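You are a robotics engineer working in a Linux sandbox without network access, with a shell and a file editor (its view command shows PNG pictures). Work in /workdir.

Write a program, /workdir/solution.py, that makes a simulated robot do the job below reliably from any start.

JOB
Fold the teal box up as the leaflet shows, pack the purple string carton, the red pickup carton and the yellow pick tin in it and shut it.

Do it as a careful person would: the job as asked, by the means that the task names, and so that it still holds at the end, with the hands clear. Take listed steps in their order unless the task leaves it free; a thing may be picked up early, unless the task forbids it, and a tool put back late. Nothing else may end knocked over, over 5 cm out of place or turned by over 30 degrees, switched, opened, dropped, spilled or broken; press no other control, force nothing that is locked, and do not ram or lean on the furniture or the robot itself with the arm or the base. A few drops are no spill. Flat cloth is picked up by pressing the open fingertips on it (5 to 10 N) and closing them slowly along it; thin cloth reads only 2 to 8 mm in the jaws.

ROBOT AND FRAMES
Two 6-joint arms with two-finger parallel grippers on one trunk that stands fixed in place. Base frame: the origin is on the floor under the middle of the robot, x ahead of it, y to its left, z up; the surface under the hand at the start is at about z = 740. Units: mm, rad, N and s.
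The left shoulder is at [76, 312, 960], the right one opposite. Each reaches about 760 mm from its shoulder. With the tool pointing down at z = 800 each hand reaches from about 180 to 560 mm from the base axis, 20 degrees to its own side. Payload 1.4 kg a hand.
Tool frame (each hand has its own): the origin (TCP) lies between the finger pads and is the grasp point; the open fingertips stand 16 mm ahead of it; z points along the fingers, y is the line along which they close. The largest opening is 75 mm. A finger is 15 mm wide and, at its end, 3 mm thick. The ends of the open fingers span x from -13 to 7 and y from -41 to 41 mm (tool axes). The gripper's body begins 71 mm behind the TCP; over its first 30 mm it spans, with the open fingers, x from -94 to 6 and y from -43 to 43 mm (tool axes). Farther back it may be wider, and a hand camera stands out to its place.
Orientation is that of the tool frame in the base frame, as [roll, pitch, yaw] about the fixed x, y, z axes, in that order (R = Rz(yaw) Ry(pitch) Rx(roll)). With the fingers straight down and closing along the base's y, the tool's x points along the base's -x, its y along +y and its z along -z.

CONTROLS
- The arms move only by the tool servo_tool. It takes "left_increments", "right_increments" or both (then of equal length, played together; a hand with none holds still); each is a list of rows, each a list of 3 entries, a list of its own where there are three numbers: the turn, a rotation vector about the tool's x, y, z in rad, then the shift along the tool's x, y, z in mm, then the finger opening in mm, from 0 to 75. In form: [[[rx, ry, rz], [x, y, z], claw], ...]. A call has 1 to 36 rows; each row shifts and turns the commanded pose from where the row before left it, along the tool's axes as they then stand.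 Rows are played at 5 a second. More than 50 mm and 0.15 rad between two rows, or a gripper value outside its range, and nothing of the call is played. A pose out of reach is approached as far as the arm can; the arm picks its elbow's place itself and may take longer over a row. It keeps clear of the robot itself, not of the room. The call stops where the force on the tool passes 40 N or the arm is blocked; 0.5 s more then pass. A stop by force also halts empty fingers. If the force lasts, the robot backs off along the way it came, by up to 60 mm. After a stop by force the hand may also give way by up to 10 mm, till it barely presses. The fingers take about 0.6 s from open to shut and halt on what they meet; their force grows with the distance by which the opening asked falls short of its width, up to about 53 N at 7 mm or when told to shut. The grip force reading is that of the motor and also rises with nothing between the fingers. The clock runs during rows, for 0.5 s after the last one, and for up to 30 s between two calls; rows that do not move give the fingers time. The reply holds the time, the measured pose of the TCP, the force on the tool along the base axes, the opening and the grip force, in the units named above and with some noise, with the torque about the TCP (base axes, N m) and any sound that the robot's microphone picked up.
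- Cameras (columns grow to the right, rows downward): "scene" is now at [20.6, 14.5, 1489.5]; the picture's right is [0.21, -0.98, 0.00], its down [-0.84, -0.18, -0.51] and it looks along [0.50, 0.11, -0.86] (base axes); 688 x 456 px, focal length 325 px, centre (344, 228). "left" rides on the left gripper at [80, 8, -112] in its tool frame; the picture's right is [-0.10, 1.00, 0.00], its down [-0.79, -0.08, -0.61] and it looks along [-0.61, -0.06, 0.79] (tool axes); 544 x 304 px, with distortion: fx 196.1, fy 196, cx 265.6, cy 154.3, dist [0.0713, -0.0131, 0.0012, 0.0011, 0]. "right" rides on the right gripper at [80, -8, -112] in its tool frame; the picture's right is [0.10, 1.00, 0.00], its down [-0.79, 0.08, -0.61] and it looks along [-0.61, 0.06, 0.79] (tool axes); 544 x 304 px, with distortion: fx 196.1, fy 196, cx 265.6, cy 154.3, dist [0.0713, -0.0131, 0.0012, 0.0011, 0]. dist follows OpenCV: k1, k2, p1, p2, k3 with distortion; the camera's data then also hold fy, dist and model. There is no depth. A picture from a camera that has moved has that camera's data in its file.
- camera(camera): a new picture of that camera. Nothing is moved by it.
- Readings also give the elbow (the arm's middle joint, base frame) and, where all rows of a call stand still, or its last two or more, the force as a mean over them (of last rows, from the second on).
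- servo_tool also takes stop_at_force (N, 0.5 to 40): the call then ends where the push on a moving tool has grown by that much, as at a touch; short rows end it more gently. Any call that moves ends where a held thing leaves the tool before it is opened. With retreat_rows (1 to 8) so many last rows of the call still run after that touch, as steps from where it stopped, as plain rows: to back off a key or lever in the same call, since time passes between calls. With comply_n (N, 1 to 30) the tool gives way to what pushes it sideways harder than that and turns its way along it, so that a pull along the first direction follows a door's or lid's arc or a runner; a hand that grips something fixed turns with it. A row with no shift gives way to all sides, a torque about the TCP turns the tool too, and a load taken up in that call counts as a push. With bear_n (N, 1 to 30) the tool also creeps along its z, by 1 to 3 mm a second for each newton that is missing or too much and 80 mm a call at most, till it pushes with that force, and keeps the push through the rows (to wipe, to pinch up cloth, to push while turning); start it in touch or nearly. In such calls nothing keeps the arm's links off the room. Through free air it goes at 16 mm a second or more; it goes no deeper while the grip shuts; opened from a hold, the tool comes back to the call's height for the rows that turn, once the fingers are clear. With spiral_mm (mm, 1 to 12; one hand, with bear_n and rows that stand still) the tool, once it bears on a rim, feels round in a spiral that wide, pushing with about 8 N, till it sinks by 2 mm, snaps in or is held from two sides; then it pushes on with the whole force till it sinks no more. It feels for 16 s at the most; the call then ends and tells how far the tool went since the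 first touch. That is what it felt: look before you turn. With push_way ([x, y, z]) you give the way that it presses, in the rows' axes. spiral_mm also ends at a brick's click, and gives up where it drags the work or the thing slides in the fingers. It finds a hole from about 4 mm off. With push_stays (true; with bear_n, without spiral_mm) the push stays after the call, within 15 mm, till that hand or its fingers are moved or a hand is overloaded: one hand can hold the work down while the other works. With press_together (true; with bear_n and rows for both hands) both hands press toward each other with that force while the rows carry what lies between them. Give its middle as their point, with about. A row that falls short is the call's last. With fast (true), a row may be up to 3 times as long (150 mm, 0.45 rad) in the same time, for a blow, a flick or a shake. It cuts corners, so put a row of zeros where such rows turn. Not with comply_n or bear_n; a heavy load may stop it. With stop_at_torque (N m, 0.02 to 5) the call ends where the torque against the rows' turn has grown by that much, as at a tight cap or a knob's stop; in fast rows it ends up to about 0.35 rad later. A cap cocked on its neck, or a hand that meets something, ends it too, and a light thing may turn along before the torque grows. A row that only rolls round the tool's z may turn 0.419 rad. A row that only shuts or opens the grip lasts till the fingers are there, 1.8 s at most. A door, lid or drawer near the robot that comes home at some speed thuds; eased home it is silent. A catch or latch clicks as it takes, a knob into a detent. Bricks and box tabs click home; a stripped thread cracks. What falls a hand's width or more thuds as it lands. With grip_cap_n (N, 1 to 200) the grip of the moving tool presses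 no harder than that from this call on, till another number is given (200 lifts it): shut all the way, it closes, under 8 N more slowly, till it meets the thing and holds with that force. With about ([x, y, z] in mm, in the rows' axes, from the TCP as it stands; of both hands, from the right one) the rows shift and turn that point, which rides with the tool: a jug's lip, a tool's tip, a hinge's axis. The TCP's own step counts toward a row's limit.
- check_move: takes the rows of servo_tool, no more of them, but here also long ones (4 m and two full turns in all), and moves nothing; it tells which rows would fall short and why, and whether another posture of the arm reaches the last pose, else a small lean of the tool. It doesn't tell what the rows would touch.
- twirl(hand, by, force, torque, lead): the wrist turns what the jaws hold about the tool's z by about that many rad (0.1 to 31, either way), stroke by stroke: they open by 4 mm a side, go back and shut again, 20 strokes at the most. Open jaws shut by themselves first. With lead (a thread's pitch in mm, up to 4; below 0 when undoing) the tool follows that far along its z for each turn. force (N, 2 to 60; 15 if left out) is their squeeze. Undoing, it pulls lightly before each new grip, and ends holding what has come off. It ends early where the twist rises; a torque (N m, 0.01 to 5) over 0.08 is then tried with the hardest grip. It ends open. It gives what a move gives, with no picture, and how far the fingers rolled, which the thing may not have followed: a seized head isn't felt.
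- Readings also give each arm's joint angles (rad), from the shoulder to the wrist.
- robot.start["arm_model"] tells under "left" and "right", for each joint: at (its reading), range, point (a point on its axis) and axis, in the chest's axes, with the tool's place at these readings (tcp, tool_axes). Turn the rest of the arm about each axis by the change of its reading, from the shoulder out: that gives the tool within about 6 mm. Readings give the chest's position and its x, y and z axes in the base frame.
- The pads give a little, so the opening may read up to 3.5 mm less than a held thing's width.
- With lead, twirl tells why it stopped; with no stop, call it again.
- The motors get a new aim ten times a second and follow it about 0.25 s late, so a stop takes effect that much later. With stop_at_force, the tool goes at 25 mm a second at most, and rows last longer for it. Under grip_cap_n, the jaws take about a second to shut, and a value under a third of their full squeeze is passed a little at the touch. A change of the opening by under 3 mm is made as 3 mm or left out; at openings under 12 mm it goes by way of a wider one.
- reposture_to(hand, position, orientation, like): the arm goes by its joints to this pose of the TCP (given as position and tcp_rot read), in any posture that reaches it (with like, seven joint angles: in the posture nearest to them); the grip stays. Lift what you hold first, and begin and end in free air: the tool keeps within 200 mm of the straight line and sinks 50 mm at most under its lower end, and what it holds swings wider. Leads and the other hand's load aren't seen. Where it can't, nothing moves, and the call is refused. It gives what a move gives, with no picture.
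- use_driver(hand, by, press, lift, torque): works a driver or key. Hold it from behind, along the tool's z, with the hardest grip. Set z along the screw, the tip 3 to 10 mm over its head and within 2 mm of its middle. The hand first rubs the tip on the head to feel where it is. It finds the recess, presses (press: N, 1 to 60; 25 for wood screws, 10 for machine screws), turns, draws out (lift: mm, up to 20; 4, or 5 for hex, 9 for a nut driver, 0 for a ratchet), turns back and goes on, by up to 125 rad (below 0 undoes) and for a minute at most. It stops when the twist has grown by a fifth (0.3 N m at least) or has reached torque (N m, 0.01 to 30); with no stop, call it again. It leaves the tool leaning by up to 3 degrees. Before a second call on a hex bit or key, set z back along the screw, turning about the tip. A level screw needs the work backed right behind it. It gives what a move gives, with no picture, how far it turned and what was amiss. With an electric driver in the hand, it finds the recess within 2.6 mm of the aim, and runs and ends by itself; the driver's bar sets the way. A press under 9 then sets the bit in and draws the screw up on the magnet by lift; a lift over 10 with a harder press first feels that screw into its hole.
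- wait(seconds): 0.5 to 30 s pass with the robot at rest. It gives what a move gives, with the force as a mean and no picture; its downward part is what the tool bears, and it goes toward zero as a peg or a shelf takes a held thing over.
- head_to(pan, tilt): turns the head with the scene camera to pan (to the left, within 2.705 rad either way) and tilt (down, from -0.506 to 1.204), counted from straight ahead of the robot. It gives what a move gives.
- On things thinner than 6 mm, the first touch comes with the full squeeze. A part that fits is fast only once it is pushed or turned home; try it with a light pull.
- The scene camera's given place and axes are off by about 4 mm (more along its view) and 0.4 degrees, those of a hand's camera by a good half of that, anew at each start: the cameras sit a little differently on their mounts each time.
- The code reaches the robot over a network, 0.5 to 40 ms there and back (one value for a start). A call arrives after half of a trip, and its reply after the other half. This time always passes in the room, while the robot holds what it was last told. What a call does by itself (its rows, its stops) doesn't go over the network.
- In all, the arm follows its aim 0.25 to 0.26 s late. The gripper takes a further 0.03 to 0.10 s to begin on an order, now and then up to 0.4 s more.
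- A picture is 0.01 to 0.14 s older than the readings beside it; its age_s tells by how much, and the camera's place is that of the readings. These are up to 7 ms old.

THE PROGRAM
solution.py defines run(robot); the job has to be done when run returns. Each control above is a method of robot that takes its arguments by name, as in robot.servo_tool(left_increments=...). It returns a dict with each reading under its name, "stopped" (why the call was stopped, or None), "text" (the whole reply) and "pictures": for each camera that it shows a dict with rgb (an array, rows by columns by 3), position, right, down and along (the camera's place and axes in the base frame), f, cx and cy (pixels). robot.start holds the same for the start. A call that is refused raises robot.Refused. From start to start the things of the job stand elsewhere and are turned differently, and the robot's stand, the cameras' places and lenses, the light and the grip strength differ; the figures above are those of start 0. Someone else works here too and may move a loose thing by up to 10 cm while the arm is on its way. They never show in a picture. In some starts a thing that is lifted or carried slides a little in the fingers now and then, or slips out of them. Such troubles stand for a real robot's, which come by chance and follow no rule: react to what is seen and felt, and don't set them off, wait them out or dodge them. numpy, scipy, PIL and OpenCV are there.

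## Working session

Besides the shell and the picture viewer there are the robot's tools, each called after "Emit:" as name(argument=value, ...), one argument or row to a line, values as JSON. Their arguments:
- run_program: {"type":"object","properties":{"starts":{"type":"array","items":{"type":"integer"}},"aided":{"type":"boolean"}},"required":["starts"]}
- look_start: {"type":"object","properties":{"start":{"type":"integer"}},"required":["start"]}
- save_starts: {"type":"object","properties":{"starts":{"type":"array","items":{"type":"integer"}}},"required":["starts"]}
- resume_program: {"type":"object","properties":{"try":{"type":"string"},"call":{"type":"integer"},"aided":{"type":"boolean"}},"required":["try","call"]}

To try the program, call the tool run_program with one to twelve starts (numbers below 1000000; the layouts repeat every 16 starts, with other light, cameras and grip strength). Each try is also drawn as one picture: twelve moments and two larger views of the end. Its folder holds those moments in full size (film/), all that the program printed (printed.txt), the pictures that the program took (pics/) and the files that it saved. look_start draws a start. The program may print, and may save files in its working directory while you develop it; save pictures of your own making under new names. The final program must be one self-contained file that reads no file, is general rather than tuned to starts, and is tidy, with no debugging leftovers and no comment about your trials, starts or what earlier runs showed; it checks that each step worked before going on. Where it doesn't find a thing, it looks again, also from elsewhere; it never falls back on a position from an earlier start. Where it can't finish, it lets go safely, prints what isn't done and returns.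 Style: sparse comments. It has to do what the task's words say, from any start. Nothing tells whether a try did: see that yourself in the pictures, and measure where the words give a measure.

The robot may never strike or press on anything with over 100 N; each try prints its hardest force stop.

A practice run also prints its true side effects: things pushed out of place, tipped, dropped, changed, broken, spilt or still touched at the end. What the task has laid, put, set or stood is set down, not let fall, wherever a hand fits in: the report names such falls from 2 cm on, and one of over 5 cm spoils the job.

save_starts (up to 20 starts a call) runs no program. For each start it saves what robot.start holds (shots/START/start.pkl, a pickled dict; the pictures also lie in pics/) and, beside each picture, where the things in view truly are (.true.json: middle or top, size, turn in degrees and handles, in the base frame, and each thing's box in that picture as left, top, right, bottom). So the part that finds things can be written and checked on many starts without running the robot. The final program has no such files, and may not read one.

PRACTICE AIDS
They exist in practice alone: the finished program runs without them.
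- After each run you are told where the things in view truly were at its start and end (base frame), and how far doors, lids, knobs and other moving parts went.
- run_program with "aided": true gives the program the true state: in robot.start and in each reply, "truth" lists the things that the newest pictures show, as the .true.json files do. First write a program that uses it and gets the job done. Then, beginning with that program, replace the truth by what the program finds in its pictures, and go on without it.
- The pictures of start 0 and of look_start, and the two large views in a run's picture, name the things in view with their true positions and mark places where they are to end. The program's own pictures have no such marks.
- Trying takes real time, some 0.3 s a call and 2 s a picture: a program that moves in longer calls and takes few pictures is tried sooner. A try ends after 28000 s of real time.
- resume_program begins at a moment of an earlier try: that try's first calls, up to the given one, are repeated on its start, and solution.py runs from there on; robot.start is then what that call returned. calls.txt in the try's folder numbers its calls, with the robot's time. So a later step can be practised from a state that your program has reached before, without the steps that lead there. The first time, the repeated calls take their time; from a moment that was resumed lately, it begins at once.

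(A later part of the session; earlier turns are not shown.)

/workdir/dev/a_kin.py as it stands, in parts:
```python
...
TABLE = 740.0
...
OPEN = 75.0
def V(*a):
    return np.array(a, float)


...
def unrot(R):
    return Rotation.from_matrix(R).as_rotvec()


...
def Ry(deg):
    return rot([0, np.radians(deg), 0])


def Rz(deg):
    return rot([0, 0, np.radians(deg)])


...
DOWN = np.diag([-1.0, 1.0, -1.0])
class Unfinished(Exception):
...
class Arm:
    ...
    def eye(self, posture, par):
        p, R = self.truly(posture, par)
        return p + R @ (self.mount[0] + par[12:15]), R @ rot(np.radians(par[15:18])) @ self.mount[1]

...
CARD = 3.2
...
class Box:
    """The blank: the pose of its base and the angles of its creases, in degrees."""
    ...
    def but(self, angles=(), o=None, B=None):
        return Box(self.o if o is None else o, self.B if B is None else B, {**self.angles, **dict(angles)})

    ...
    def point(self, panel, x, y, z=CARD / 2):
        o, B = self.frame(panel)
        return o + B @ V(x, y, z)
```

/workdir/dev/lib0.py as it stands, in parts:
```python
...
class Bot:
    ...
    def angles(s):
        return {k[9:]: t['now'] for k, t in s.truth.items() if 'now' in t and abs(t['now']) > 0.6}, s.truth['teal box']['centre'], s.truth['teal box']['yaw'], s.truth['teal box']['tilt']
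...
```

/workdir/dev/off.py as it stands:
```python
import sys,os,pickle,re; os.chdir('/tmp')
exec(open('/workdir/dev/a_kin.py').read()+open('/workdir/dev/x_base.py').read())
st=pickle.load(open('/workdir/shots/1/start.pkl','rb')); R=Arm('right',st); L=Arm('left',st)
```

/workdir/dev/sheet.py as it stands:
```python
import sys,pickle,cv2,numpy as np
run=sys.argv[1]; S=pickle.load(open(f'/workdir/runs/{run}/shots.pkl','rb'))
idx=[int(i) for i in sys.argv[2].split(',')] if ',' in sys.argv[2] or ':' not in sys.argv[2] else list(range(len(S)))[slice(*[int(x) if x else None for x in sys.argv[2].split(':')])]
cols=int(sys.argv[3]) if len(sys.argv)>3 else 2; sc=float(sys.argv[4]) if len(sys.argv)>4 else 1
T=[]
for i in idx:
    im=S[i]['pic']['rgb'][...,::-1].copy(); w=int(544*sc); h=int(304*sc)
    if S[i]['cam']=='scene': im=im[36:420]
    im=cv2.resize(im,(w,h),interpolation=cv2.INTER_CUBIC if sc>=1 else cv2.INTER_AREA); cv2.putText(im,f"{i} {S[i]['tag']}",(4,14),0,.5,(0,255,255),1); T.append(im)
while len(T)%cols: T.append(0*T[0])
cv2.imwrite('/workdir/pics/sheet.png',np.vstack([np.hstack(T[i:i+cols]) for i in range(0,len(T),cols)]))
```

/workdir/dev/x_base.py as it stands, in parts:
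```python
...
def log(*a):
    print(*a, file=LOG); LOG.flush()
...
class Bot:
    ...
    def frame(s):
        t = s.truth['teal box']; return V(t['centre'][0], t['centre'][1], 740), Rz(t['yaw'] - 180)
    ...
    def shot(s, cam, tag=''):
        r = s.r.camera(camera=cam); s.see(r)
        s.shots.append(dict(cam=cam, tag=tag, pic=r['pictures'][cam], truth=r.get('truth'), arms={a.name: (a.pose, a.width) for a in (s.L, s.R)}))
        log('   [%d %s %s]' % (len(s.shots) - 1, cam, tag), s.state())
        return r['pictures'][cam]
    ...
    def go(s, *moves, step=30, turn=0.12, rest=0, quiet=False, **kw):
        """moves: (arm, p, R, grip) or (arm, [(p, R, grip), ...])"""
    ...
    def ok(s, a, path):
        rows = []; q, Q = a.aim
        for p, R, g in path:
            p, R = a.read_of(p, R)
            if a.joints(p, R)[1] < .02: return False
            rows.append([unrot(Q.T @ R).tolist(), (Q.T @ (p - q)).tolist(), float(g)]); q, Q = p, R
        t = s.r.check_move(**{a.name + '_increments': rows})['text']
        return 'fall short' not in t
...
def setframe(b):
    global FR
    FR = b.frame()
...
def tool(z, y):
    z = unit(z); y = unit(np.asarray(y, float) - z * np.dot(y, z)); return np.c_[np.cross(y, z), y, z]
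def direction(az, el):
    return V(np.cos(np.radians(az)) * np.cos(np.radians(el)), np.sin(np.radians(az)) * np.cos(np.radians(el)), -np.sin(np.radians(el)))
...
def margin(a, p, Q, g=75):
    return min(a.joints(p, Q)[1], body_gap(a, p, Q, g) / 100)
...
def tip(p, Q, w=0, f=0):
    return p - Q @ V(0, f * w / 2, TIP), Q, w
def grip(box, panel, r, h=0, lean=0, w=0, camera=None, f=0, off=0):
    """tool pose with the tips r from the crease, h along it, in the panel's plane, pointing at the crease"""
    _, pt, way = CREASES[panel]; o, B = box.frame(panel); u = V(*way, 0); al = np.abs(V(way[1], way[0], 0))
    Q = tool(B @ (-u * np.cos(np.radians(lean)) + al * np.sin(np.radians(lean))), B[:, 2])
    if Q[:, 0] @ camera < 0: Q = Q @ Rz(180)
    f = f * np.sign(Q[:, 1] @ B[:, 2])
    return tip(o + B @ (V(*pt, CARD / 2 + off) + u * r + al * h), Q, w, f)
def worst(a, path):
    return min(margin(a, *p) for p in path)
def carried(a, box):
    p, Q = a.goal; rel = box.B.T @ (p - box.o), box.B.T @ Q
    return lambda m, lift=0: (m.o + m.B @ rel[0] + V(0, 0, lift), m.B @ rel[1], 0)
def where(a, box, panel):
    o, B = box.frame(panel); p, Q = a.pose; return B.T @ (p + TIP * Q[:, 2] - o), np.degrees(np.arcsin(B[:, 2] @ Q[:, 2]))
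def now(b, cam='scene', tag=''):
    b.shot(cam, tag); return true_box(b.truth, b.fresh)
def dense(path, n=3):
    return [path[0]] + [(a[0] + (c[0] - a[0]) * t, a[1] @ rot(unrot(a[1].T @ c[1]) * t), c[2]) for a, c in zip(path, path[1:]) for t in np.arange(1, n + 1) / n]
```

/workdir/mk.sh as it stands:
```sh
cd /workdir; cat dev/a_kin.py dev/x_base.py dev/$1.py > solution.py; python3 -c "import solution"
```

```bash
cd /workdir && cat runs/019_start1/log.txt | cut -c1-230; echo; cat runs/021_start1/log.txt | cut -c1-230; sed -n '/^RESUME/,$p' runs/019_start1/solution.py; tail -12 runs/021_start1/calls.txt
```

```text
[[-1.  -0.   0. ]
 [-0.   0.8 -0.6]
 [ 0.  -0.6 -0.8]] 0.9088876340458325 -0.4377763979916969
70 right tip [-144.2  -29.    -1.6] err [1.8 1.  7.4] rot [-0.1 -0.1 -0. ] F [ 0.1 -0.4  7.3] w 0.0  
   [0 left tipped] bw=-0.8 rs=-4.4 box [415.0, -125.0, 786.0] -177.0 tilt 20
   [1 left down] bw=2.3 fw=3.5 iw=1.1 l=1.2 rbe=2.8 rs=-1.4 wt=1.4 box [422.0, -125.0, 749.0] -177.0 tilt 4
83 left tip [ 14.1 145.   17.7] err [ 1.9 -7.2 15.3] rot [-2.7 -0.  -0.8] F [-0.9  0.9  4.8] w 4.7  
   [2 left pinched] iw=25.4 rbe=1.2 wt=14.2 box [423.0, -153.0, 742.0] -178.0 tilt 0
   [3 scene ] iw=25.4 rbe=1.2 wt=14.2 box [423.0, -153.0, 742.0] -178.0 tilt 0
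[ 423. -153.  740.] 25.4 tip in inner [ 11.5 177.6  -1.3]
90 right tip [-102.3 -263.2  224.2] err [-0.1  0.4  0.2] rot [-0.1 -0.3 -0. ] F [-1.   0.  -1.3] w 74.7  
90 left tip [-30.  175.7  20.7] err [ 7.  -6.1  8.5] rot [-2.6 -0.2  0.4] F [ 2.6 -0.2  0.1] w 4.3  
   [4 scene pulled] fw=1.9 iw=27.3 rbe=1.1 wt=11.9 box [384.0, -150.0, 742.0] -178.0 tilt 0
92 left tip [-22.3 173.2  64. ] err [-2.5 -5.2  4.4] rot [-2.2  1.8 -0.4] F [0.8 0.2 0.5] w 4.3  
   [5 scene rolled] iw=32.4 rbe=1.1? wt=12.3 box [369.0, -149.0, 790.0] -174.0 tilt 35
   [6 left ] iw=32.4 rbe=1.1? wt=12.3 box [369.0, -149.0, 790.0] -174.0 tilt 35
[ 373.6 -147.4  780.4] [  0.3 -22.    5.4]

   [0 scene ] iw=32.4 rbe=1.1? wt=12.3 box [369.0, -149.0, 790.0] -174.0 tilt 35
94 left tip [-18.8 175.6  55.7] err [-5.2 -3.4 -0. ] rot [-0.8  1.4 -1.2] F [ 1.1 -0.5 -1.5] w 4.0  
   [1 scene ] fw=3.1 iw=30.1 lbe=1.0 rbe=1.1? wt=10.1 box [323.0, -146.0, 762.0] 173.0 tilt 40
[ 324.4 -146.4  760.3] [  2.  -40.   -5.4]
phi 66
98 right tip [79.  -6.8 98.7] err [ 1.  -1.1 -0.5] rot [-0.1 -0.4 -0.2] F [-2.5 -0.7 -0.4] w 74.7  
   [2 right over] fw=3.3 iw=29.9 lbe=1.0 rbe=1.1? wt=10.0 box [323.0, -146.0, 761.0] 173.0 tilt 40
101 right tip [90.4 -5.1 94.2] err [-16.1  -1.7   7.1] rot [-1.   3.9 -0.9] F [-4.9 -0.9  0.9] w 5.3  
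   [3 scene pinched] fw=5.0 iw=29.4 lbe=1.0 ls=18.3 rbe=1.1? wt=9.7 box [320.0, -145.0, 758.0] 171.0 tilt 38
(array([121. ,  -2.6,  -0.3]), np.float64(-5.8929632559373))
margin 0.11124637321421327
104 left tip [ 44.9 169.4  32.5] err [ -2.1 -14.6  13.2] rot [-3.6 -0.7 -1.9] F [-2.1 -2.3  4. ] w 2.2  
104 right tip [153.8   3.1  23.8] err [-9.6  3.8  2.2] rot [ 0.6  3.2 -2.1] F [1.9 2.2 1.1] w 2.2  
   [4 scene down] bw=2.3 fw=2.1 iw=30.5 lfe=-1.3 ls=86.6 rbe=1.1? wt=9.9 box [368.0, -156.0, 746.0] 177.0 tilt 2
(array([120.5,  -3.7,  -0.2]), np.float64(-0.10242506442751875))
106 right tip [102.5 -10.   26.8] err [ 0.6 15.7  6.8] rot [ 2.3  0.3 -0. ] F [2.4 4.6 0.8] w 2.2  
   [5 right at 90] bw=2.2 iw=30.3 lfe=-1.3 ls=89.4 l=1.6 rbe=1.1? wt=9.6 box [367.0, -160.0, 749.0] 177.0 tilt 4
(array([119.9,  -4.3,  -0.1]), np.float64(0.1286801188860598))
   [6 right released] bw=2.0 fw=2.1 iw=30.8 lbe=1.1 ls=51.5 rbe=1.1? wt=10.7 box [370.0, -154.0, 745.0] 177.0 tilt 2
112 right tip [ 98.6 -20.8  25.1] err [0.8 4.8 4.7] rot [1.3 0.6 0.3] F [1.  0.5 1.9] w 1.9  
   [7 right at 100] bw=1.6 fw=2.4 iw=31.3 lbe=1.1 lfe=-2.8 ls=99.8 rbe=1.1? wt=11.2 box [370.0, -152.0, 744.0] 177.0 tilt 2
(array([123.8, -22.7,   0.8]), np.float64(-0.27414721161455435))
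   [8 right released] bw=1.3 fw=2.0 iw=31.8 lbe=1.1 ls=61.2 rbe=1.1? wt=11.5 box [370.0, -151.0, 744.0] 177.0 tilt 1
118 right tip [ 97.9 -20.4  25.8] err [3.1 4.4 7.8] rot [ 0.9 -0.3  0.9] F [0.6 0.3 4. ] w 2.2  
   [9 right at 110] bw=0.8 fw=2.8 iw=32.0 lbe=1.1 lfe=-3.6 ls=110.5 rbe=1.1? wt=12.0 box [375.0, -148.0, 743.0] 178.0 tilt 1
(array([126.7, -25.3,   1.3]), np.float64(-0.3325462415133784))
   [10 right released] bw=0.8 fw=2.0 iw=32.8 lbe=1.1 lfe=-1.4 ls=74.1 rbe=1.1? wt=12.1 box [374.0, -148.0, 743.0] 178.0 tilt 1
124 right tip [ 95.6 -21.5  22.4] err [3.7 3.2 7. ] rot [ 0.6 -1.   0.8] F [-0.3 -1.   4.7] w 2.2  
   [11 right at 120] fw=3.4 iw=32.8 lbe=1.1 lfe=-4.6 ls=121.1 rbe=1.1? wt=12.0 box [381.0, -144.0, 742.0] 179.0 tilt 0
(array([126.1, -27.2,   2.2]), np.float64(-0.3296963067800422))
   [12 right released] fw=2.1 iw=33.6 lbe=1.1 lfe=-2.2 ls=83.4 rbe=1.1? wt=12.1 box [380.0, -144.0, 742.0] 179.0 tilt 0
   [13 right later] fw=2.1 iw=33.6 lbe=1.1 lfe=-2.0 ls=82.3 rbe=1.1? wt=12.1 box [379.0, -144.0, 742.0] 179.0 tilt 0
RESUME = '014_start1'
def main(b, robot):
    setframe(b); L, R = b.L, b.R; o, B = FR; xe = 294
    H = Rz(20) @ DOWN
    Q = tool(direction(-90, 50), V(0, 0, -1)); f = 1
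    log(Q, margin(L, *at(10, 178, 3, Q, 75, f)), margin(L, *at(10, 178, 3, Q @ Rz(180), 75, f * -1)))
    b.go((R, [at(-146, -30, 100, H, 0), at(-146, -30, 15, H, 0)]), (L, [at(10, 225, 150, Q, 75, f)]), rest=2, quiet=True)
    b.go((R, [at(-146, -30, -9, H, 0)]), rest=2, step=2); b.shot('left', 'tipped')
    b.go((L, [at(10, 235, 60, Q, 75, f), at(10, 212, 25, Q, 75, f), at(10, 178, 2, Q, 75, f)]), rest=2, step=8, quiet=True)
    b.go((R, [at(-146, -30, 15, H, 0)]), rest=0, step=3, quiet=True)
    b.go((R, [at(-146, -100, 150, H, 0)]), rest=0, quiet=True); b.shot('left', 'down')
    b.go((L, [at(10, 178 - 25 * t, 2, Q, 75 * (1 - t), f) for t in np.linspace(.1, 1, 10)]), rest=4); b.shot('left', 'pinched'); b.shot('scene')
    box = true_box(b.truth); log(box.o, box.angles['inner'], 'tip in inner', box.frame('inner')[1].T @ (L.pose[0] + TIP * L.pose[1][:, 2] - box.frame('inner')[0]))
    # turn the blank square to the table's edge, pull it out and roll it over the edge
    p0, Q0 = L.goal; rel = box.B.T @ (p0 - box.o), box.B.T @ Q0
    def held(xc, psi, lift=0):
        o = V(xe, box.o[1], TABLE) + Ry(-psi) @ V(xc - xe, 0, 0); B = Ry(-psi)
        return o + B @ rel[0] + V(0, 0, lift), B @ rel[1], 0
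    b.go((R, V(330, -420, 980), Rz(60) @ DOWN, 75), (L, [held(box.o[0], 0, 10), held(370, 0, 10)]), step=10, rest=1); b.shot('scene', 'pulled')
    b.go((L, [held(370, psi, 3) for psi in (10, 20, 30, 40)]), step=10, rest=2); b.shot('scene', 'rolled'); b.shot('left')
    box = true_box(b.truth); log(box.o, np.degrees(unrot(box.B)))
68 116.3 s servo_tool
69 118.4 s servo_tool
70 118.4 s camera
71 120.8 s servo_tool
72 120.8 s camera
73 122.3 s servo_tool
74 124.5 s servo_tool
75 124.5 s camera
76 126.8 s servo_tool
77 126.8 s camera
78 147.3 s wait
79 147.3 s camera
```

```bash
cd /workdir && cat > /tmp/r1.py <<'E'
exec(open('/workdir/dev/off.py').read())
QL=tool(direction(-90,48),V(0,0,-1))
def hold(m): return tip(m.point('base',10,165,20), m.B@QL)
for y in (-80,-180,-280):
  for xc in (380,410,440,470,500):
    out=[]
    for psi in (0,10,20,30):
        B=Ry(psi); o=V(xc+142,y,TABLE+(40 if psi==0 else 0))+B@V(-142,0,0); m=Box(o,B)
        best=None
        for phi in range(35,90,5):
            c=[]
            for lean in (-30,-15,0,15,30):
                for cam in (1,-1):
                    if lean*cam>15: continue
                    g=grip(m.but({'near':phi-psi}),'near',15,0,lean,75,V(0,cam,0))
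                    c.append((min(margin(R,*g),margin(R,g[0]-45*g[1][:,2],g[1])),lean,cam))
            if max(c)[0]>.1: best=(phi,)+max(c)[1:];break
        out.append('psi%d L%.2f R%s'%(psi,margin(L,*hold(m)),best))
    print(y,xc,*out,sep=' | ')
print('overbend near 135')
for y in (-80,-180,-280):
  for xc in (300,330,360,390,420,450):
    m=Box(V(xc,y,TABLE),np.eye(3))
    print(y,xc,[(lean,cam,round(min(margin(R,*grip(m.but({'near':a}),'near',20,0,lean,0,V(0,cam,0))) for a in (90,110,135)),2)) for lean,cam in ((0,1),(0,-1),(15,1),(15,-1),(30,-1),(-15,1),(-30,1))])
E
python3 /tmp/r1.py | sed 's/np.float64//g'
```

```text
-80 | 380 | psi0 L0.83 R(65, -15, -1) | psi10 L0.79 R(60, 0, -1) | psi20 L0.57 R(45, -15, -1) | psi30 L0.19 R(35, -15, -1)
-80 | 410 | psi0 L0.83 R(55, -15, -1) | psi10 L0.79 R(50, -15, -1) | psi20 L0.44 R(40, 15, -1) | psi30 L-0.04 R(35, 0, -1)
-80 | 440 | psi0 L0.82 R(45, -15, -1) | psi10 L0.65 R(40, -15, -1) | psi20 L0.21 R(35, -15, -1) | psi30 L-0.23 R(35, 0, -1)
-80 | 470 | psi0 L0.73 R(35, 0, -1) | psi10 L0.34 R(35, 0, -1) | psi20 L-0.09 R(35, -15, -1) | psi30 L-0.53 R(35, 0, -1)
-80 | 500 | psi0 L0.43 R(35, -15, -1) | psi10 L0.04 R(35, -15, -1) | psi20 L-0.39 R(35, 0, -1) | psi30 L-0.83 R(35, 0, -1)
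-180 | 380 | psi0 L0.90 R(65, -15, -1) | psi10 L0.82 R(60, 0, -1) | psi20 L0.66 R(45, -15, -1) | psi30 L0.23 R(35, -15, -1)
-180 | 410 | psi0 L0.89 R(55, -15, -1) | psi10 L0.78 R(50, -15, -1) | psi20 L0.37 R(40, -15, -1) | psi30 L-0.06 R(35, -15, -1)
-180 | 440 | psi0 L0.84 R(45, -15, -1) | psi10 L0.49 R(40, -15, -1) | psi20 L0.07 R(35, -15, -1) | psi30 L-0.36 R(35, -15, -1)
-180 | 470 | psi0 L0.56 R(35, 0, -1) | psi10 L0.19 R(35, 0, -1) | psi20 L-0.22 R(35, -15, -1) | psi30 L-0.66 R(35, -15, -1)
-180 | 500 | psi0 L0.27 R(35, -15, -1) | psi10 L-0.10 R(35, -15, -1) | psi20 L-0.52 R(35, -15, -1) | psi30 L-0.95 R(35, -15, -1)
-280 | 380 | psi0 L0.95 R(65, 15, 1) | psi10 L0.65 R(65, -15, -1) | psi20 L0.30 R(45, -15, -1) | psi30 L-0.08 R(40, -15, -1)
-280 | 410 | psi0 L0.70 R(55, -15, -1) | psi10 L0.39 R(50, -15, -1) | psi20 L0.03 R(40, -15, -1) | psi30 L-0.36 R(35, -15, -1)
-280 | 440 | psi0 L0.44 R(45, -15, -1) | psi10 L0.12 R(40, -15, -1) | psi20 L-0.25 R(35, -15, -1) | psi30 L-0.64 R(35, -15, -1)
-280 | 470 | psi0 L0.18 R(40, -15, -1) | psi10 L-0.15 R(35, -15, -1) | psi20 L-0.52 R(35, -15, -1) | psi30 L-0.93 R(35, -15, -1)
-280 | 500 | psi0 L-0.09 R(35, -15, -1) | psi10 L-0.42 R(35, -15, -1) | psi20 L-0.81 R(35, -15, -1) | psi30 L-1.21 R(35, -15, -1)
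overbend near 135
-80 300 [(0, 1, (-0.42)), (0, -1, (-0.18)), (15, 1, (-0.28)), (15, -1, (-0.18)), (30, -1, (-0.18)), (-15, 1, (-0.55)), (-30, 1, (-0.67))]
-80 330 [(0, 1, (-0.32)), (0, -1, (0.12)), (15, 1, (-0.19)), (15, -1, (0.12)), (30, -1, (0.12)), (-15, 1, (-0.46)), (-30, 1, (-0.59))]
-80 360 [(0, 1, (-0.24)), (0, -1, (0.07)), (15, 1, (-0.11)), (15, -1, (0.26)), (30, -1, (0.42)), (-15, 1, (-0.38)), (-30, 1, (-0.52))]
-80 390 [(0, 1, (-0.17)), (0, -1, (-0.07)), (15, 1, (-0.05)), (15, -1, (0.14)), (30, -1, (0.34)), (-15, 1, (-0.31)), (-30, 1, (-0.46))]
-80 420 [(0, 1, (-0.11)), (0, -1, (-0.27)), (15, 1, (0.01)), (15, -1, (-0.01)), (30, -1, (0.21)), (-15, 1, (-0.29)), (-30, 1, (-0.64))]
-80 450 [(0, 1, (-0.22)), (0, -1, (-0.47)), (15, 1, (0.02)), (15, -1, (-0.23)), (30, -1, (0.05)), (-15, 1, (-0.57)), (-30, 1, (-0.65))]
-180 300 [(0, 1, (-0.18)), (0, -1, (-0.18)), (15, 1, (-0.18)), (15, -1, (-0.18)), (30, -1, (-0.18)), (-15, 1, (-0.26)), (-30, 1, (-0.48))]
-180 330 [(0, 1, (0.06)), (0, -1, (0.12)), (15, 1, (0.12)), (15, -1, (0.12)), (30, -1, (0.12)), (-15, 1, (-0.17)), (-30, 1, (-0.38))]
-180 360 [(0, 1, (0.12)), (0, -1, (0.2)), (15, 1, (0.33)), (15, -1, (0.28)), (30, -1, (0.35)), (-15, 1, (-0.09)), (-30, 1, (-0.3))]
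-180 390 [(0, 1, (0.15)), (0, -1, (0.09)), (15, 1, (0.25)), (15, -1, (0.18)), (30, -1, (0.25)), (-15, 1, (-0.03)), (-30, 1, (-0.23))]
-180 420 [(0, 1, (0.04)), (0, -1, (-0.03)), (15, 1, (0.14)), (15, -1, (0.06)), (30, -1, (0.14)), (-15, 1, (-0.08)), (-30, 1, (-0.21))]
-180 450 [(0, 1, (-0.09)), (0, -1, (-0.19)), (15, 1, (0.02)), (15, -1, (-0.09)), (30, -1, (0.0)), (-15, 1, (-0.22)), (-30, 1, (-0.38))]
-280 300 [(0, 1, (-0.18)), (0, -1, (-0.18)), (15, 1, (-0.18)), (15, -1, (-0.18)), (30, -1, (-0.18)), (-15, 1, (-0.18)), (-30, 1, (-0.18))]
-280 330 [(0, 1, (0.12)), (0, -1, (0.12)), (15, 1, (0.12)), (15, -1, (0.12)), (30, -1, (0.12)), (-15, 1, (0.12)), (-30, 1, (0.02))]
-280 360 [(0, 1, (0.26)), (0, -1, (0.25)), (15, 1, (0.28)), (15, -1, (0.25)), (30, -1, (0.23)), (-15, 1, (0.23)), (-30, 1, (0.09))]
-280 390 [(0, 1, (0.16)), (0, -1, (0.15)), (15, 1, (0.19)), (15, -1, (0.15)), (30, -1, (0.14)), (-15, 1, (0.13)), (-30, 1, (0.08))]
-280 420 [(0, 1, (0.06)), (0, -1, (0.05)), (15, 1, (0.08)), (15, -1, (0.04)), (30, -1, (0.03)), (-15, 1, (0.02)), (-30, 1, (-0.02))]
-280 450 [(0, 1, (-0.07)), (0, -1, (-0.08)), (15, 1, (-0.04)), (15, -1, (-0.09)), (30, -1, (-0.1)), (-15, 1, (-0.11)), (-30, 1, (-0.15))]
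```

```bash
cd /workdir && cat >> dev/x_base.py <<'E'
def pinch(box, panel, angle, r, h, lean, cam, length=53.5):
    """approach and closing paths that take a panel and leave it at this angle"""
    m = np.radians(angle - box.angles[panel]); bent = box.but({panel: angle})
    s = max(0, length * np.sin(m) + 12 - OPEN / 2)
    def pose(back, w):
        p, Q, _ = grip(bent, panel, r, h, lean, w, cam, off=-s * w / OPEN); return p - back * Q[:, 2], Q, w
    return [pose(70, OPEN), pose(0, OPEN)], [pose(0, w) for w in (65, 55, 45, 35, 25, 15, 5, 0)]
def ear_path(box, side, end, lean, top=160, rho=36, d=18):
    o, B = box.frame(side); sx = 1 if side == 'far' else -1
    U, W, N = B @ V(sx, 0, 0), B @ V(0, end, 0), B[:, 2]; hinge = o + B @ V(sx * 153.1, end * 88.2, CARD / 2)
    z = -U * np.cos(np.radians(lean)) + W * np.sin(np.radians(lean)); Q = tool(z, N)
    if Q[:, 0] @ W > 0: Q = Q @ Rz(180)
    f = np.sign(Q[:, 1] @ N)
    def pose(e, up=0, more=0):
        c, s = np.cos(np.radians(e)), np.sin(np.radians(e))
        v, n = rho * c + 1.6 * s + 7 + d * np.tan(np.radians(lean)), rho * s - 1.6 * c - 6.5 * np.clip((100 - e) / 20, 0, 1)
        w = max(n + 1.6 + np.clip((130 - e) / 3, 0, 12), 14) + more
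        return tip(hinge + W * v + N * (n + more * .7) + U * (up - d), Q, w, f)
    return [pose(-20, 60), pose(-20)], [pose(e) for e in np.linspace(-10, top, 18)], [pose(top, 0, 20), pose(top, 30, 45), pose(top, 60, 45)]
E
cat > dev/e10.py <<'E'
RESUME = '021_start1'
def main(b, robot):
    setframe(b); L, R = b.L, b.R; cam = V(0, -1, 0)
    def pose(panel, a, w=0, dz=0, r=20, h=-20, lean=15):
        p, Q, w = grip(m.but({panel: a}), panel, r, h, lean, w, cam); return p + V(0, 0, dz), Q, w
    m = now(b, 'right')
    b.go((R, [pose('far', 85, 0)]), rest=3, quiet=True)
    b.go((R, [pose('far', a, 0, -6) for a in np.linspace(80, 137, 8)]), rest=5, quiet=True)
    b.go((R, [pose('far', a) for a in np.linspace(137, 85, 6)] + [pose('far', 85, 60), pose('far', 85, 60, r=100)]), rest=1, quiet=True)
    box = now(b, 'right', 'far done'); hold = carried(L, box)
    def rolled(psi, xc, **ang):
        return box.but(ang, V(xc + 142, box.o[1], TABLE) + Ry(psi) @ V(-142, 0, 0), Ry(psi))
    park = V(330, box.o[1] - 120, 960), Rz(90) @ DOWN, 75
    b.go((R, [park]), (L, [hold(rolled(0, 420), 8), hold(rolled(15, 425), 5)]), rest=2, step=12); box = now(b, 'scene', 'rolled'); hold = carried(L, box)
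    psi0 = -np.degrees(np.arcsin(box.B[2, 0])); log(box.o, np.degrees(unrot(box.B))); lean = 25; h = -20
    for phi in range(40, 80, 3):
        over, shut = pinch(box, 'near', phi - psi0, 17, h, lean, cam)
        if worst(R, dense([(*R.goal, 75)] + over + shut)) > .08: break
    else: raise Unfinished('no grip')
    log('phi', phi)
    b.go((R, over[:1]), rest=2); b.shot('right', 'before')
    b.go((R, over), rest=1); b.shot('right', 'over')
    b.go((R, shut), rest=4)
    m = now(b, 'scene', 'pinched'); log(where(R, m, 'near')); r = -where(R, m, 'near')[0][0] - 101.5
    if not 1.5 < R.width < 7: raise Unfinished('missed')
    S = [rolled(psi0 * (1 - t), 425 - 20 * t, near=phi + (90 - phi) * t - psi0 * (1 - t)) for t in np.linspace(.1, 1, 10)]
    P = [grip(m, 'near', r, h, lean, camera=cam) for m in S]; log('margin', worst(R, P))
    b.go((L, [hold(m) for m in S]), (R, P), rest=2); m = now(b, 'scene', 'down'); log(where(R, m, 'near')); m = S[-1]
    b.go((R, [pose('near', a, 0, -6, r, h, lean) for a in np.linspace(90, 137, 8)]), rest=5); b.shot('right', 'over')
    b.go((R, [pose('near', a, 0, 0, r, h, lean) for a in np.linspace(137, 85, 6)] + [pose('near', 85, 60, 0, r, h, lean), pose('near', 85, 60, 0, 100, h, lean)]), rest=1, quiet=True)
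    b.shot('right', 'near done'); b.shot('scene'); b.shot('left')
E
sh mk.sh e10
```

```text
(no output)
```

Emit:
resume_program(
  try="021_start1",
  call=77,
  aided=true,
)

```text
start 1: the program ran to its end; ended at 165 s after 21 calls; force stops 0; side effects: order box inner is still touched; picture: runs/025_start1/film.png
truly, at the start (base frame, mm): teal box middle [424.0, -125.0, 741.0], turned -177.0 degrees; purple string carton middle [483.0, 184.0, 750.0], turned -95.0 degrees; teal box inside top [424.0, -127.0, 743.0], turned -177.0 degrees; red pickup carton middle [396.0, 186.0, 753.0], turned -102.0 degrees; yellow pick tin middle [656.0, 148.0, 749.0], turned -2.0 degrees; teal box right side middle [296.0, -132.0, 741.0], turned to -0.0 degrees (shut 90.0, open 0.0); teal box right front ear middle [290.0, -14.0, 741.0], turned to -0.0 degrees (shut 90.0, open 0.0); teal box right back ear middle [302.0, -249.0, 741.0], turned to 0.0 degrees (shut 90.0, open 0.0); teal box front wall middle [418.0, -7.0, 741.0], turned to -0.0 degrees (shut 90.0, open 0.0); teal box wall top middle [416.0, 23.0, 741.0], turned to -0.0 degrees (shut 90.0, open 0.0); teal box inner wall middle [415.0, 52.0, 741.0], turned to -0.0 degrees (shut 90.0, open 0.0); teal box back wall middle [430.0, -243.0, 741.0], turned to -0.0 degrees (shut 90.0, open 0.0); caddy middle [500.0, 440.0, 756.0], turned -90.0 degrees; teal box right lid wing middle [318.0, -366.0, 741.0], turned to 0.0 degrees (shut 90.0, open 0.0); teal box left side middle [552.0, -118.0, 741.0], turned to 0.0 degrees (shut 90.0, open 0.0); teal box left front ear middle [546.0, -1.0, 741.0], turned to -0.0 degrees (shut 90.0, open 0.0)
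truly, at the end (base frame, mm): teal box middle [414.0, -140.0, 742.0], turned -179.0 degrees; purple string carton middle [483.0, 184.0, 750.0], turned -95.0 degrees; teal box inside top [414.0, -142.0, 743.0], turned -179.0 degrees; red pickup carton middle [396.0, 186.0, 753.0], turned -102.0 degrees; yellow pick tin middle [656.0, 148.0, 749.0], turned -2.0 degrees; teal box inner wall middle [411.0, 29.0, 763.0], turned to 33.7 degrees (shut 90.0, open 0.0); teal box wall top middle [411.0, 8.0, 744.0], turned to 9.8 degrees (shut 90.0, open 0.0); teal box front wall middle [412.0, -22.0, 743.0], turned to 1.9 degrees (shut 90.0, open 0.0); teal box right side middle [304.0, -142.0, 767.0], turned to 71.1 degrees (shut 90.0, open 0.0); teal box left front ear middle [521.0, -21.0, 767.0], turned to -1.3 degrees (shut 90.0, open 0.0); teal box right back ear middle [306.0, -259.0, 767.0], turned to -0.0 degrees (shut 90.0, open 0.0); teal box right front ear middle [301.0, -24.0, 767.0], turned to -1.2 degrees (shut 90.0, open 0.0); teal box back wall middle [416.0, -258.0, 742.0], turned to -0.0 degrees (shut 90.0, open 0.0); teal box left side middle [523.0, -138.0, 767.0], turned to 73.9 degrees (shut 90.0, open 0.0); teal box right lid wing middle [300.0, -377.0, 742.0], turned to 0.2 degrees (shut 90.0, open 0.0); teal box lid middle [417.0, -371.0, 742.0], turned to 0.0 degrees (shut 90.0, open 0.0)
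truly, parts that move: teal box right side turns from 90 (shut) to 0 (open) degrees: -0 at the start, -0 to 134 on the way, 71.1 at the end; teal box right front ear turns from 90 (shut) to 0 (open) degrees: -0 at the start, -2.6 to 0.1 on the way, -1.2 at the end; teal box right back ear turns from 90 (shut) to 0 (open) degrees: 0 at the start, 0 to 0.8 on the way, -0 at the end; teal box front wall turns from 90 (shut) to 0 (open) degrees: -0 at the start, -0 to 2.2 on the way, 1.9 at the end; teal box wall top turns from 90 (shut) to 0 (open) degrees: -0 at the start, -0 to 13.6 on the way, 9.8 at the end; teal box inner wall turns from 90 (shut) to 0 (open) degrees: -0 at the start, -0 to 36.3 on the way, 33.7 at the end; teal box back wall turns from 90 (shut) to 0 (open) degrees: -0 at the start, -2.1 to 5.7 on the way, -0 at the end; teal box right lid wing turns from 90 (shut) to 0 (open) degrees: 0 at the start, 0 to 0.2 on the way, 0.2 at the end
```

```bash
cd /workdir && cat runs/025_start1/log.txt | cut -c1-230; python3 dev/sheet.py 025_start1 1:10 3 0.9; tail -5 runs/025_start1/calls.txt
```

```text
   [0 right ] fw=2.1 iw=33.6 lbe=1.1 lfe=-2.2 ls=83.4 rbe=1.1? wt=12.1 box [380.0, -144.0, 742.0] 179.0 tilt 0
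   [1 right far done] fw=1.8 iw=36.2 lbe=-1.0 lfe=-1.4 ls=74.6 rbe=1.1? wt=11.0 box [387.0, -138.0, 741.0] 180.0 tilt 0
143 right tip [ -54.5 -118.3  202.9] err [ 2.4  1.8 -1.1] rot [ 0.1  0.  -0.1] F [0.9 0.  0.8] w 72.5  
143 left tip [ 56.7 163.9  60.9] err [ 1.  -4.1  3.2] rot [-1.  -1.3 -0.6] F [-3.7  0.5  0.9] w 2.2  
   [2 scene rolled] bw=2.8 fw=2.0 iw=33.9 lbe=-1.0? lfe=-1.4 ls=74.5 rbe=0.8 wt=10.1 box [418.0, -143.0, 776.0] 178.0 tilt 14
[ 417.2 -143.   774.6] [ 2.5 14.  -2.3]
phi 55
145 right tip [-152.2  -51.6  119.3] err [ 1.3 -0.4  0. ] rot [ 0.   0.1 -0.1] F [ 0.6 -1.7  3.1] w 72.5  
   [3 right before] bw=2.8 fw=2.0 iw=33.9 lbe=-1.0? lfe=-1.4 ls=74.5 rbe=0.8 wt=10.0 box [418.0, -143.0, 776.0] 178.0 tilt 14
146 right tip [-116.8  -18.8   65.4] err [-0.1  1.3 -2.9] rot [-0.1  0.2  0.1] F [-0.5 -2.   0.6] w 72.5  
   [4 right over] bw=2.8 fw=2.0 iw=33.9 lbe=-1.0? lfe=-1.4 ls=74.5 rbe=0.8 wt=10.0 box [418.0, -143.0, 776.0] 178.0 tilt 14
154 right tip [-107.5  -20.5   74.1] err [ 1.1 -0.2  0.2] rot [-0.2 -0.8  0.2] F [-2.6 -0.7  0. ] w 3.1  
   [5 scene pinched] bw=5.7 fw=2.0 iw=33.3 lbe=-1.0? lfe=-1.3 ls=74.0 l=2.5 rbe=0.8 rs=38.2 wt=9.8 box [425.0, -140.0, 771.0] 179.0 tilt 14
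(array([-128. ,  -20.1,    2.6]), np.float64(-2.759287288963067))
margin 0.21910627152893314
157 left tip [ -3.9 168.8  23.8] err [ 6.  -2.7  3.4] rot [-1.2 -0.8  0.1] F [ 2.3  0.2 -0.7] w 2.2  
157 right tip [-110.4  -24.1   30.4] err [10.3  1.2  2.7] rot [-0.2 -2.9  0.7] F [-2.9 -0.3  0.7] w 3.1  
   [6 scene down] fw=2.0 iw=33.7 lbe=-1.0? lfe=-1.3 ls=73.9 rbe=0.8 rfe=-0.9 rs=85.0 wt=9.6 box [417.0, -140.0, 742.0] -179.0 tilt 0
(array([-130.3,  -20.4,    2.4]), np.float64(-1.7931559456407113))
160 right tip [-84.4 -17.4  21.9] err [9.9 3.9 8.5] rot [ 1.1 -2.4 -0.3] F [0.8 0.6 5.5] w 2.8  
   [7 right over] fw=2.0 iw=33.7 lbe=-0.9 lfe=-1.3 ls=73.9 rfe=-2.6 rs=134.0 wt=9.8 box [415.0, -140.0, 741.0] -179.0 tilt 0
   [8 right near done] fw=1.9 iw=33.7 lbe=-0.9? lfe=-1.3 ls=73.9 rfe=-1.2 rs=71.1 wt=9.8 box [414.0, -140.0, 742.0] -179.0 tilt 0
   [9 scene ] fw=1.9 iw=33.7 lbe=-0.9? lfe=-1.3 ls=73.9 rfe=-1.2 rs=71.1 wt=9.8 box [414.0, -140.0, 742.0] -179.0 tilt 0
   [10 left ] fw=1.9 iw=33.7 lbe=-0.9? lfe=-1.3 ls=73.9 rfe=-1.2 rs=71.1 wt=9.8 box [414.0, -140.0, 742.0] -179.0 tilt 0
94 160.4 s camera
95 164.5 s servo_tool
96 164.6 s camera
97 164.6 s camera
98 164.6 s camera
```

View /workdir/pics/sheet.png

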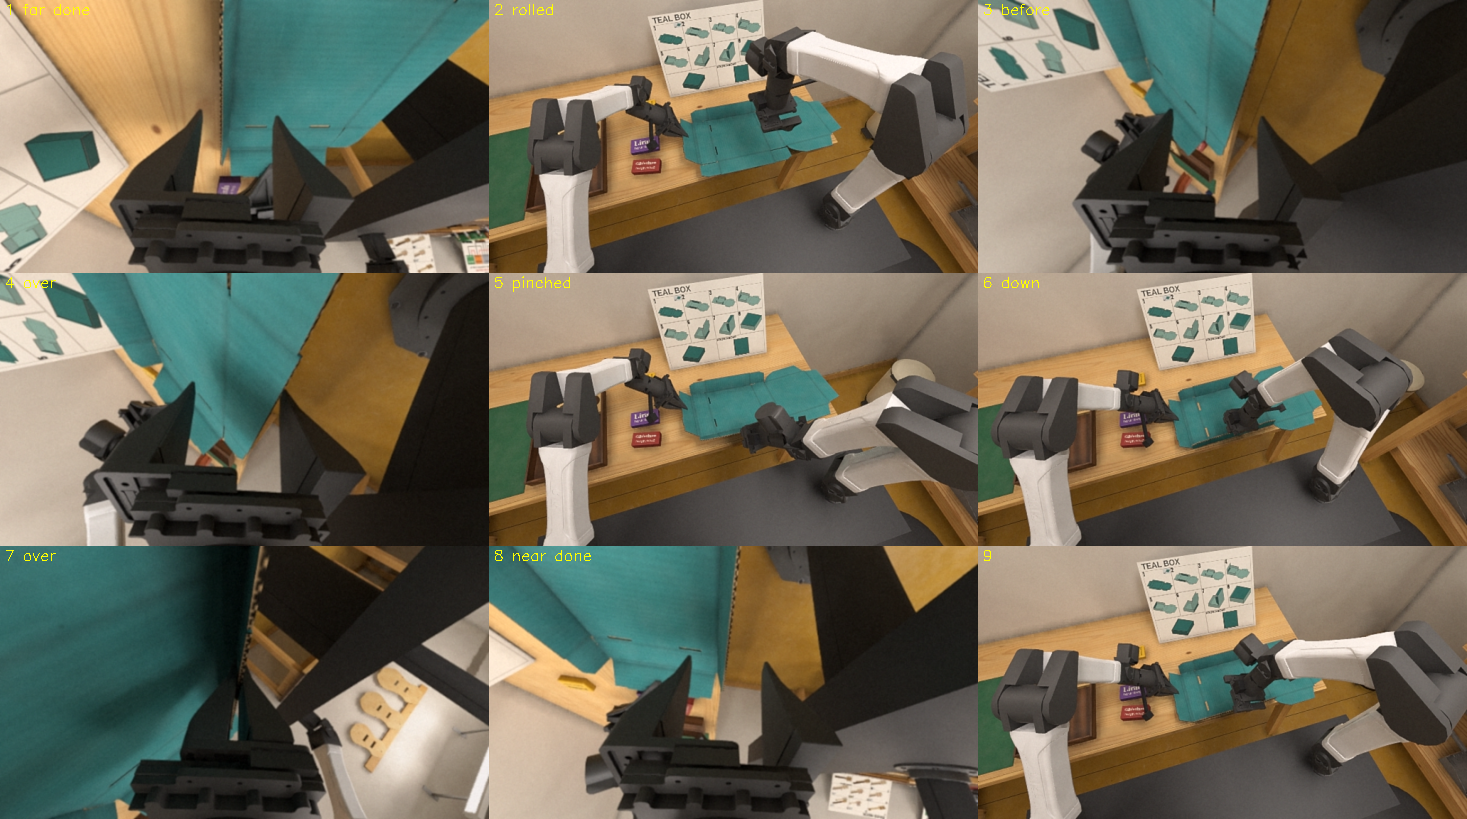

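```bash
cd /workdir && cat > dev/e11.py <<'E'
RESUME = '025_start1'
def main(b, robot):
    setframe(b); L, R = b.L, b.R
    p, Q = L.goal; b.go((L, p + V(0, 0, -8), Q, 0), rest=1)
    box = now(b)
    for side, end in (('near', -1), ('far', -1), ('near', 1), ('far', 1)):
        box = now(b); name = side + (' front ear' if end > 0 else ' back ear')
        for lean in ((20, 10, 30, 0) if end > 0 else (0, -10, 10)):
            P = ear_path(box, side, end, lean)
            mg = worst(R, dense([(*R.goal, 75)] + P[0] + P[1] + P[2])); log(name, lean, mg, b.ok(R, P[0] + P[1] + P[2]))
            if mg > .05 and b.ok(R, P[0] + P[1] + P[2]): break
        else: raise Unfinished('no way')
        b.go((R, P[0]), rest=1); b.shot('right', name)
        b.go((R, P[1][:10]), rest=1); b.shot('right', 'half')
        b.go((R, P[1][10:]), rest=5); b.shot('right', 'squeezed')
        b.go((R, P[2]), rest=0); b.shot('right', 'left')
    b.go((R, V(330, -300, 960), Rz(90) @ DOWN, 0), quiet=True); b.shot('scene')
E
sh mk.sh e11
```

```text
(no output)
```

Emit:
resume_program(
  try="025_start1",
  call=95,
  aided=true,
)

```text
start 1: the program ran to its end; ended at 180 s after 14 calls; force stops 0; side effects: order box inner is still touched; picture: runs/026_start1/film.png
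truly, at the start (base frame, mm): teal box middle [424.0, -125.0, 741.0], turned -177.0 degrees; purple string carton middle [483.0, 184.0, 750.0], turned -95.0 degrees; teal box inside top [424.0, -127.0, 743.0], turned -177.0 degrees; red pickup carton middle [396.0, 186.0, 753.0], turned -102.0 degrees; yellow pick tin middle [656.0, 148.0, 749.0], turned -2.0 degrees; teal box right side middle [296.0, -132.0, 741.0], turned to -0.0 degrees (shut 90.0, open 0.0); teal box right front ear middle [290.0, -14.0, 741.0], turned to -0.0 degrees (shut 90.0, open 0.0); teal box right back ear middle [302.0, -249.0, 741.0], turned to 0.0 degrees (shut 90.0, open 0.0); teal box front wall middle [418.0, -7.0, 741.0], turned to -0.0 degrees (shut 90.0, open 0.0); teal box wall top middle [416.0, 23.0, 741.0], turned to -0.0 degrees (shut 90.0, open 0.0); teal box inner wall middle [415.0, 52.0, 741.0], turned to -0.0 degrees (shut 90.0, open 0.0); teal box back wall middle [430.0, -243.0, 741.0], turned to -0.0 degrees (shut 90.0, open 0.0); caddy middle [500.0, 440.0, 756.0], turned -90.0 degrees; teal box right lid wing middle [318.0, -366.0, 741.0], turned to 0.0 degrees (shut 90.0, open 0.0); teal box left side middle [552.0, -118.0, 741.0], turned to 0.0 degrees (shut 90.0, open 0.0); teal box left front ear middle [546.0, -1.0, 741.0], turned to -0.0 degrees (shut 90.0, open 0.0)
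truly, at the end (base frame, mm): teal box middle [416.0, -141.0, 742.0], turned -179.0 degrees; purple string carton middle [483.0, 184.0, 750.0], turned -95.0 degrees; teal box inside top [416.0, -142.0, 743.0], turned -179.0 degrees; red pickup carton middle [396.0, 186.0, 753.0], turned -102.0 degrees; yellow pick tin middle [656.0, 148.0, 749.0], turned -2.0 degrees; teal box inner wall middle [412.0, 29.0, 763.0], turned to 34.2 degrees (shut 90.0, open 0.0); teal box wall top middle [412.0, 7.0, 743.0], turned to 9.7 degrees (shut 90.0, open 0.0); teal box front wall middle [413.0, -23.0, 742.0], turned to 1.3 degrees (shut 90.0, open 0.0); teal box right back ear middle [331.0, -235.0, 778.0], turned to 82.2 degrees (shut 90.0, open 0.0); teal box right side middle [303.0, -143.0, 766.0], turned to 65.1 degrees (shut 90.0, open 0.0); teal box left front ear middle [522.0, -21.0, 767.0], turned to -1.2 degrees (shut 90.0, open 0.0); teal box right front ear middle [300.0, -26.0, 765.0], turned to -1.1 degrees (shut 90.0, open 0.0); teal box back wall middle [418.0, -259.0, 742.0], turned to -0.1 degrees (shut 90.0, open 0.0); teal box right lid wing middle [303.0, -378.0, 742.0], turned to 0.2 degrees (shut 90.0, open 0.0); teal box left side middle [524.0, -138.0, 767.0], turned to 73.9 degrees (shut 90.0, open 0.0); teal box lid middle [421.0, -372.0, 741.0], turned to 0.1 degrees (shut 90.0, open 0.0)
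truly, parts that move: teal box right side turns from 90 (shut) to 0 (open) degrees: -0 at the start, -0 to 134 on the way, 65.1 at the end; teal box right front ear turns from 90 (shut) to 0 (open) degrees: -0 at the start, -2.6 to 0.1 on the way, -1.1 at the end; teal box right back ear turns from 90 (shut) to 0 (open) degrees: 0 at the start, 0 to 155.5 on the way, 82.2 at the end; teal box front wall turns from 90 (shut) to 0 (open) degrees: -0 at the start, -0 to 2.2 on the way, 1.3 at the end; teal box wall top turns from 90 (shut) to 0 (open) degrees: -0 at the start, -0 to 13.6 on the way, 9.7 at the end; teal box inner wall turns from 90 (shut) to 0 (open) degrees: -0 at the start, -0 to 36.3 on the way, 34.2 at the end; teal box back wall turns from 90 (shut) to 0 (open) degrees: -0 at the start, -2.1 to 5.7 on the way, -0.1 at the end; teal box right lid wing turns from 90 (shut) to 0 (open) degrees: 0 at the start, 0 to 0.2 on the way, 0.2 at the end
```

```bash
cd /workdir && cat runs/026_start1/log.txt | cut -c1-230; python3 dev/sheet.py 026_start1 2:6 2 1
```

```text
165 left tip [ 10.4 168.2  22.1] err [ 4.2 -3.3  9.6] rot [-1.3 -0.9 -0.2] F [0.1 1.7 3.1] w 2.2  
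   [0 scene ] fw=1.5 iw=34.0 lbe=-0.9? lfe=-1.3 ls=73.9 rfe=-1.2 rs=71.1 wt=9.7 box [414.0, -141.0, 741.0] -179.0 tilt 0
   [1 scene ] fw=1.5 iw=34.0 lbe=-0.9? lfe=-1.3 ls=73.9 rfe=-1.2 rs=71.1 wt=9.7 box [414.0, -141.0, 741.0] -179.0 tilt 0
near back ear 0 0.16318886643176667 True
172 right tip [-135.2 -129.3   26.8] err [ 2.9 -0.7  2.3] rot [-0.2 -0.6  0. ] F [-0.5 -0.4  2.8] w 15.5  
   [2 right near back ear] fw=1.5 iw=34.0 lbe=-0.9? lfe=-1.3 ls=73.9 rfe=-1.1 rs=71.0 wt=9.6 box [414.0, -141.0, 741.0] -179.0 tilt 0
175 right tip [-110.3 -111.3   31.2] err [-4.8 -7.8 -4.5] rot [-2.   1.  -1.4] F [-2.3 -0.3 -0.7] w 43.1  
   [3 right half] bw=-0.8 fw=1.9 iw=34.1 lbe=-0.9? lfe=-1.3 ls=73.9 rbe=45.9 rfe=-1.1 rs=81.6 wt=9.5 box [415.0, -141.0, 742.0] -179.0 tilt 0
178 right tip [-106.2  -67.9   33.7] err [ 1.4 -5.6 -1.6] rot [-1.6 -0.1 -0.8] F [ 1.3 -1.2  1.3] w 14.9  
   [4 right squeezed] fw=1.3 iw=34.3 lbe=-0.9? lfe=-1.2 ls=73.9 rbe=155.5 rfe=-1.1 rs=68.7 wt=9.7 box [416.0, -141.0, 742.0] -179.0 tilt 0
180 right tip [-118.9  -63.5   91.5] err [ 0.6 -1.5 -3.5] rot [-0.4 -0.  -0.2] F [-1.5 -2.8 -3.4] w 60.1  
   [5 right left] fw=1.3 iw=34.2 lbe=-0.9? lfe=-1.2 ls=73.9 rbe=82.2 rfe=-1.1 rs=65.1 wt=9.7 box [416.0, -141.0, 742.0] -179.0 tilt 0
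   [6 scene ] fw=1.3 iw=34.2 lbe=-0.9? lfe=-1.2 ls=73.9 rbe=82.2 rfe=-1.1 rs=65.1 wt=9.7 box [416.0, -141.0, 742.0] -179.0 tilt 0
far back ear 0 -0.5826083538994544 False
far back ear -10 -0.5611890669292712 False
far back ear 10 -0.6043313822299012 False
UNFINISHED no way
```

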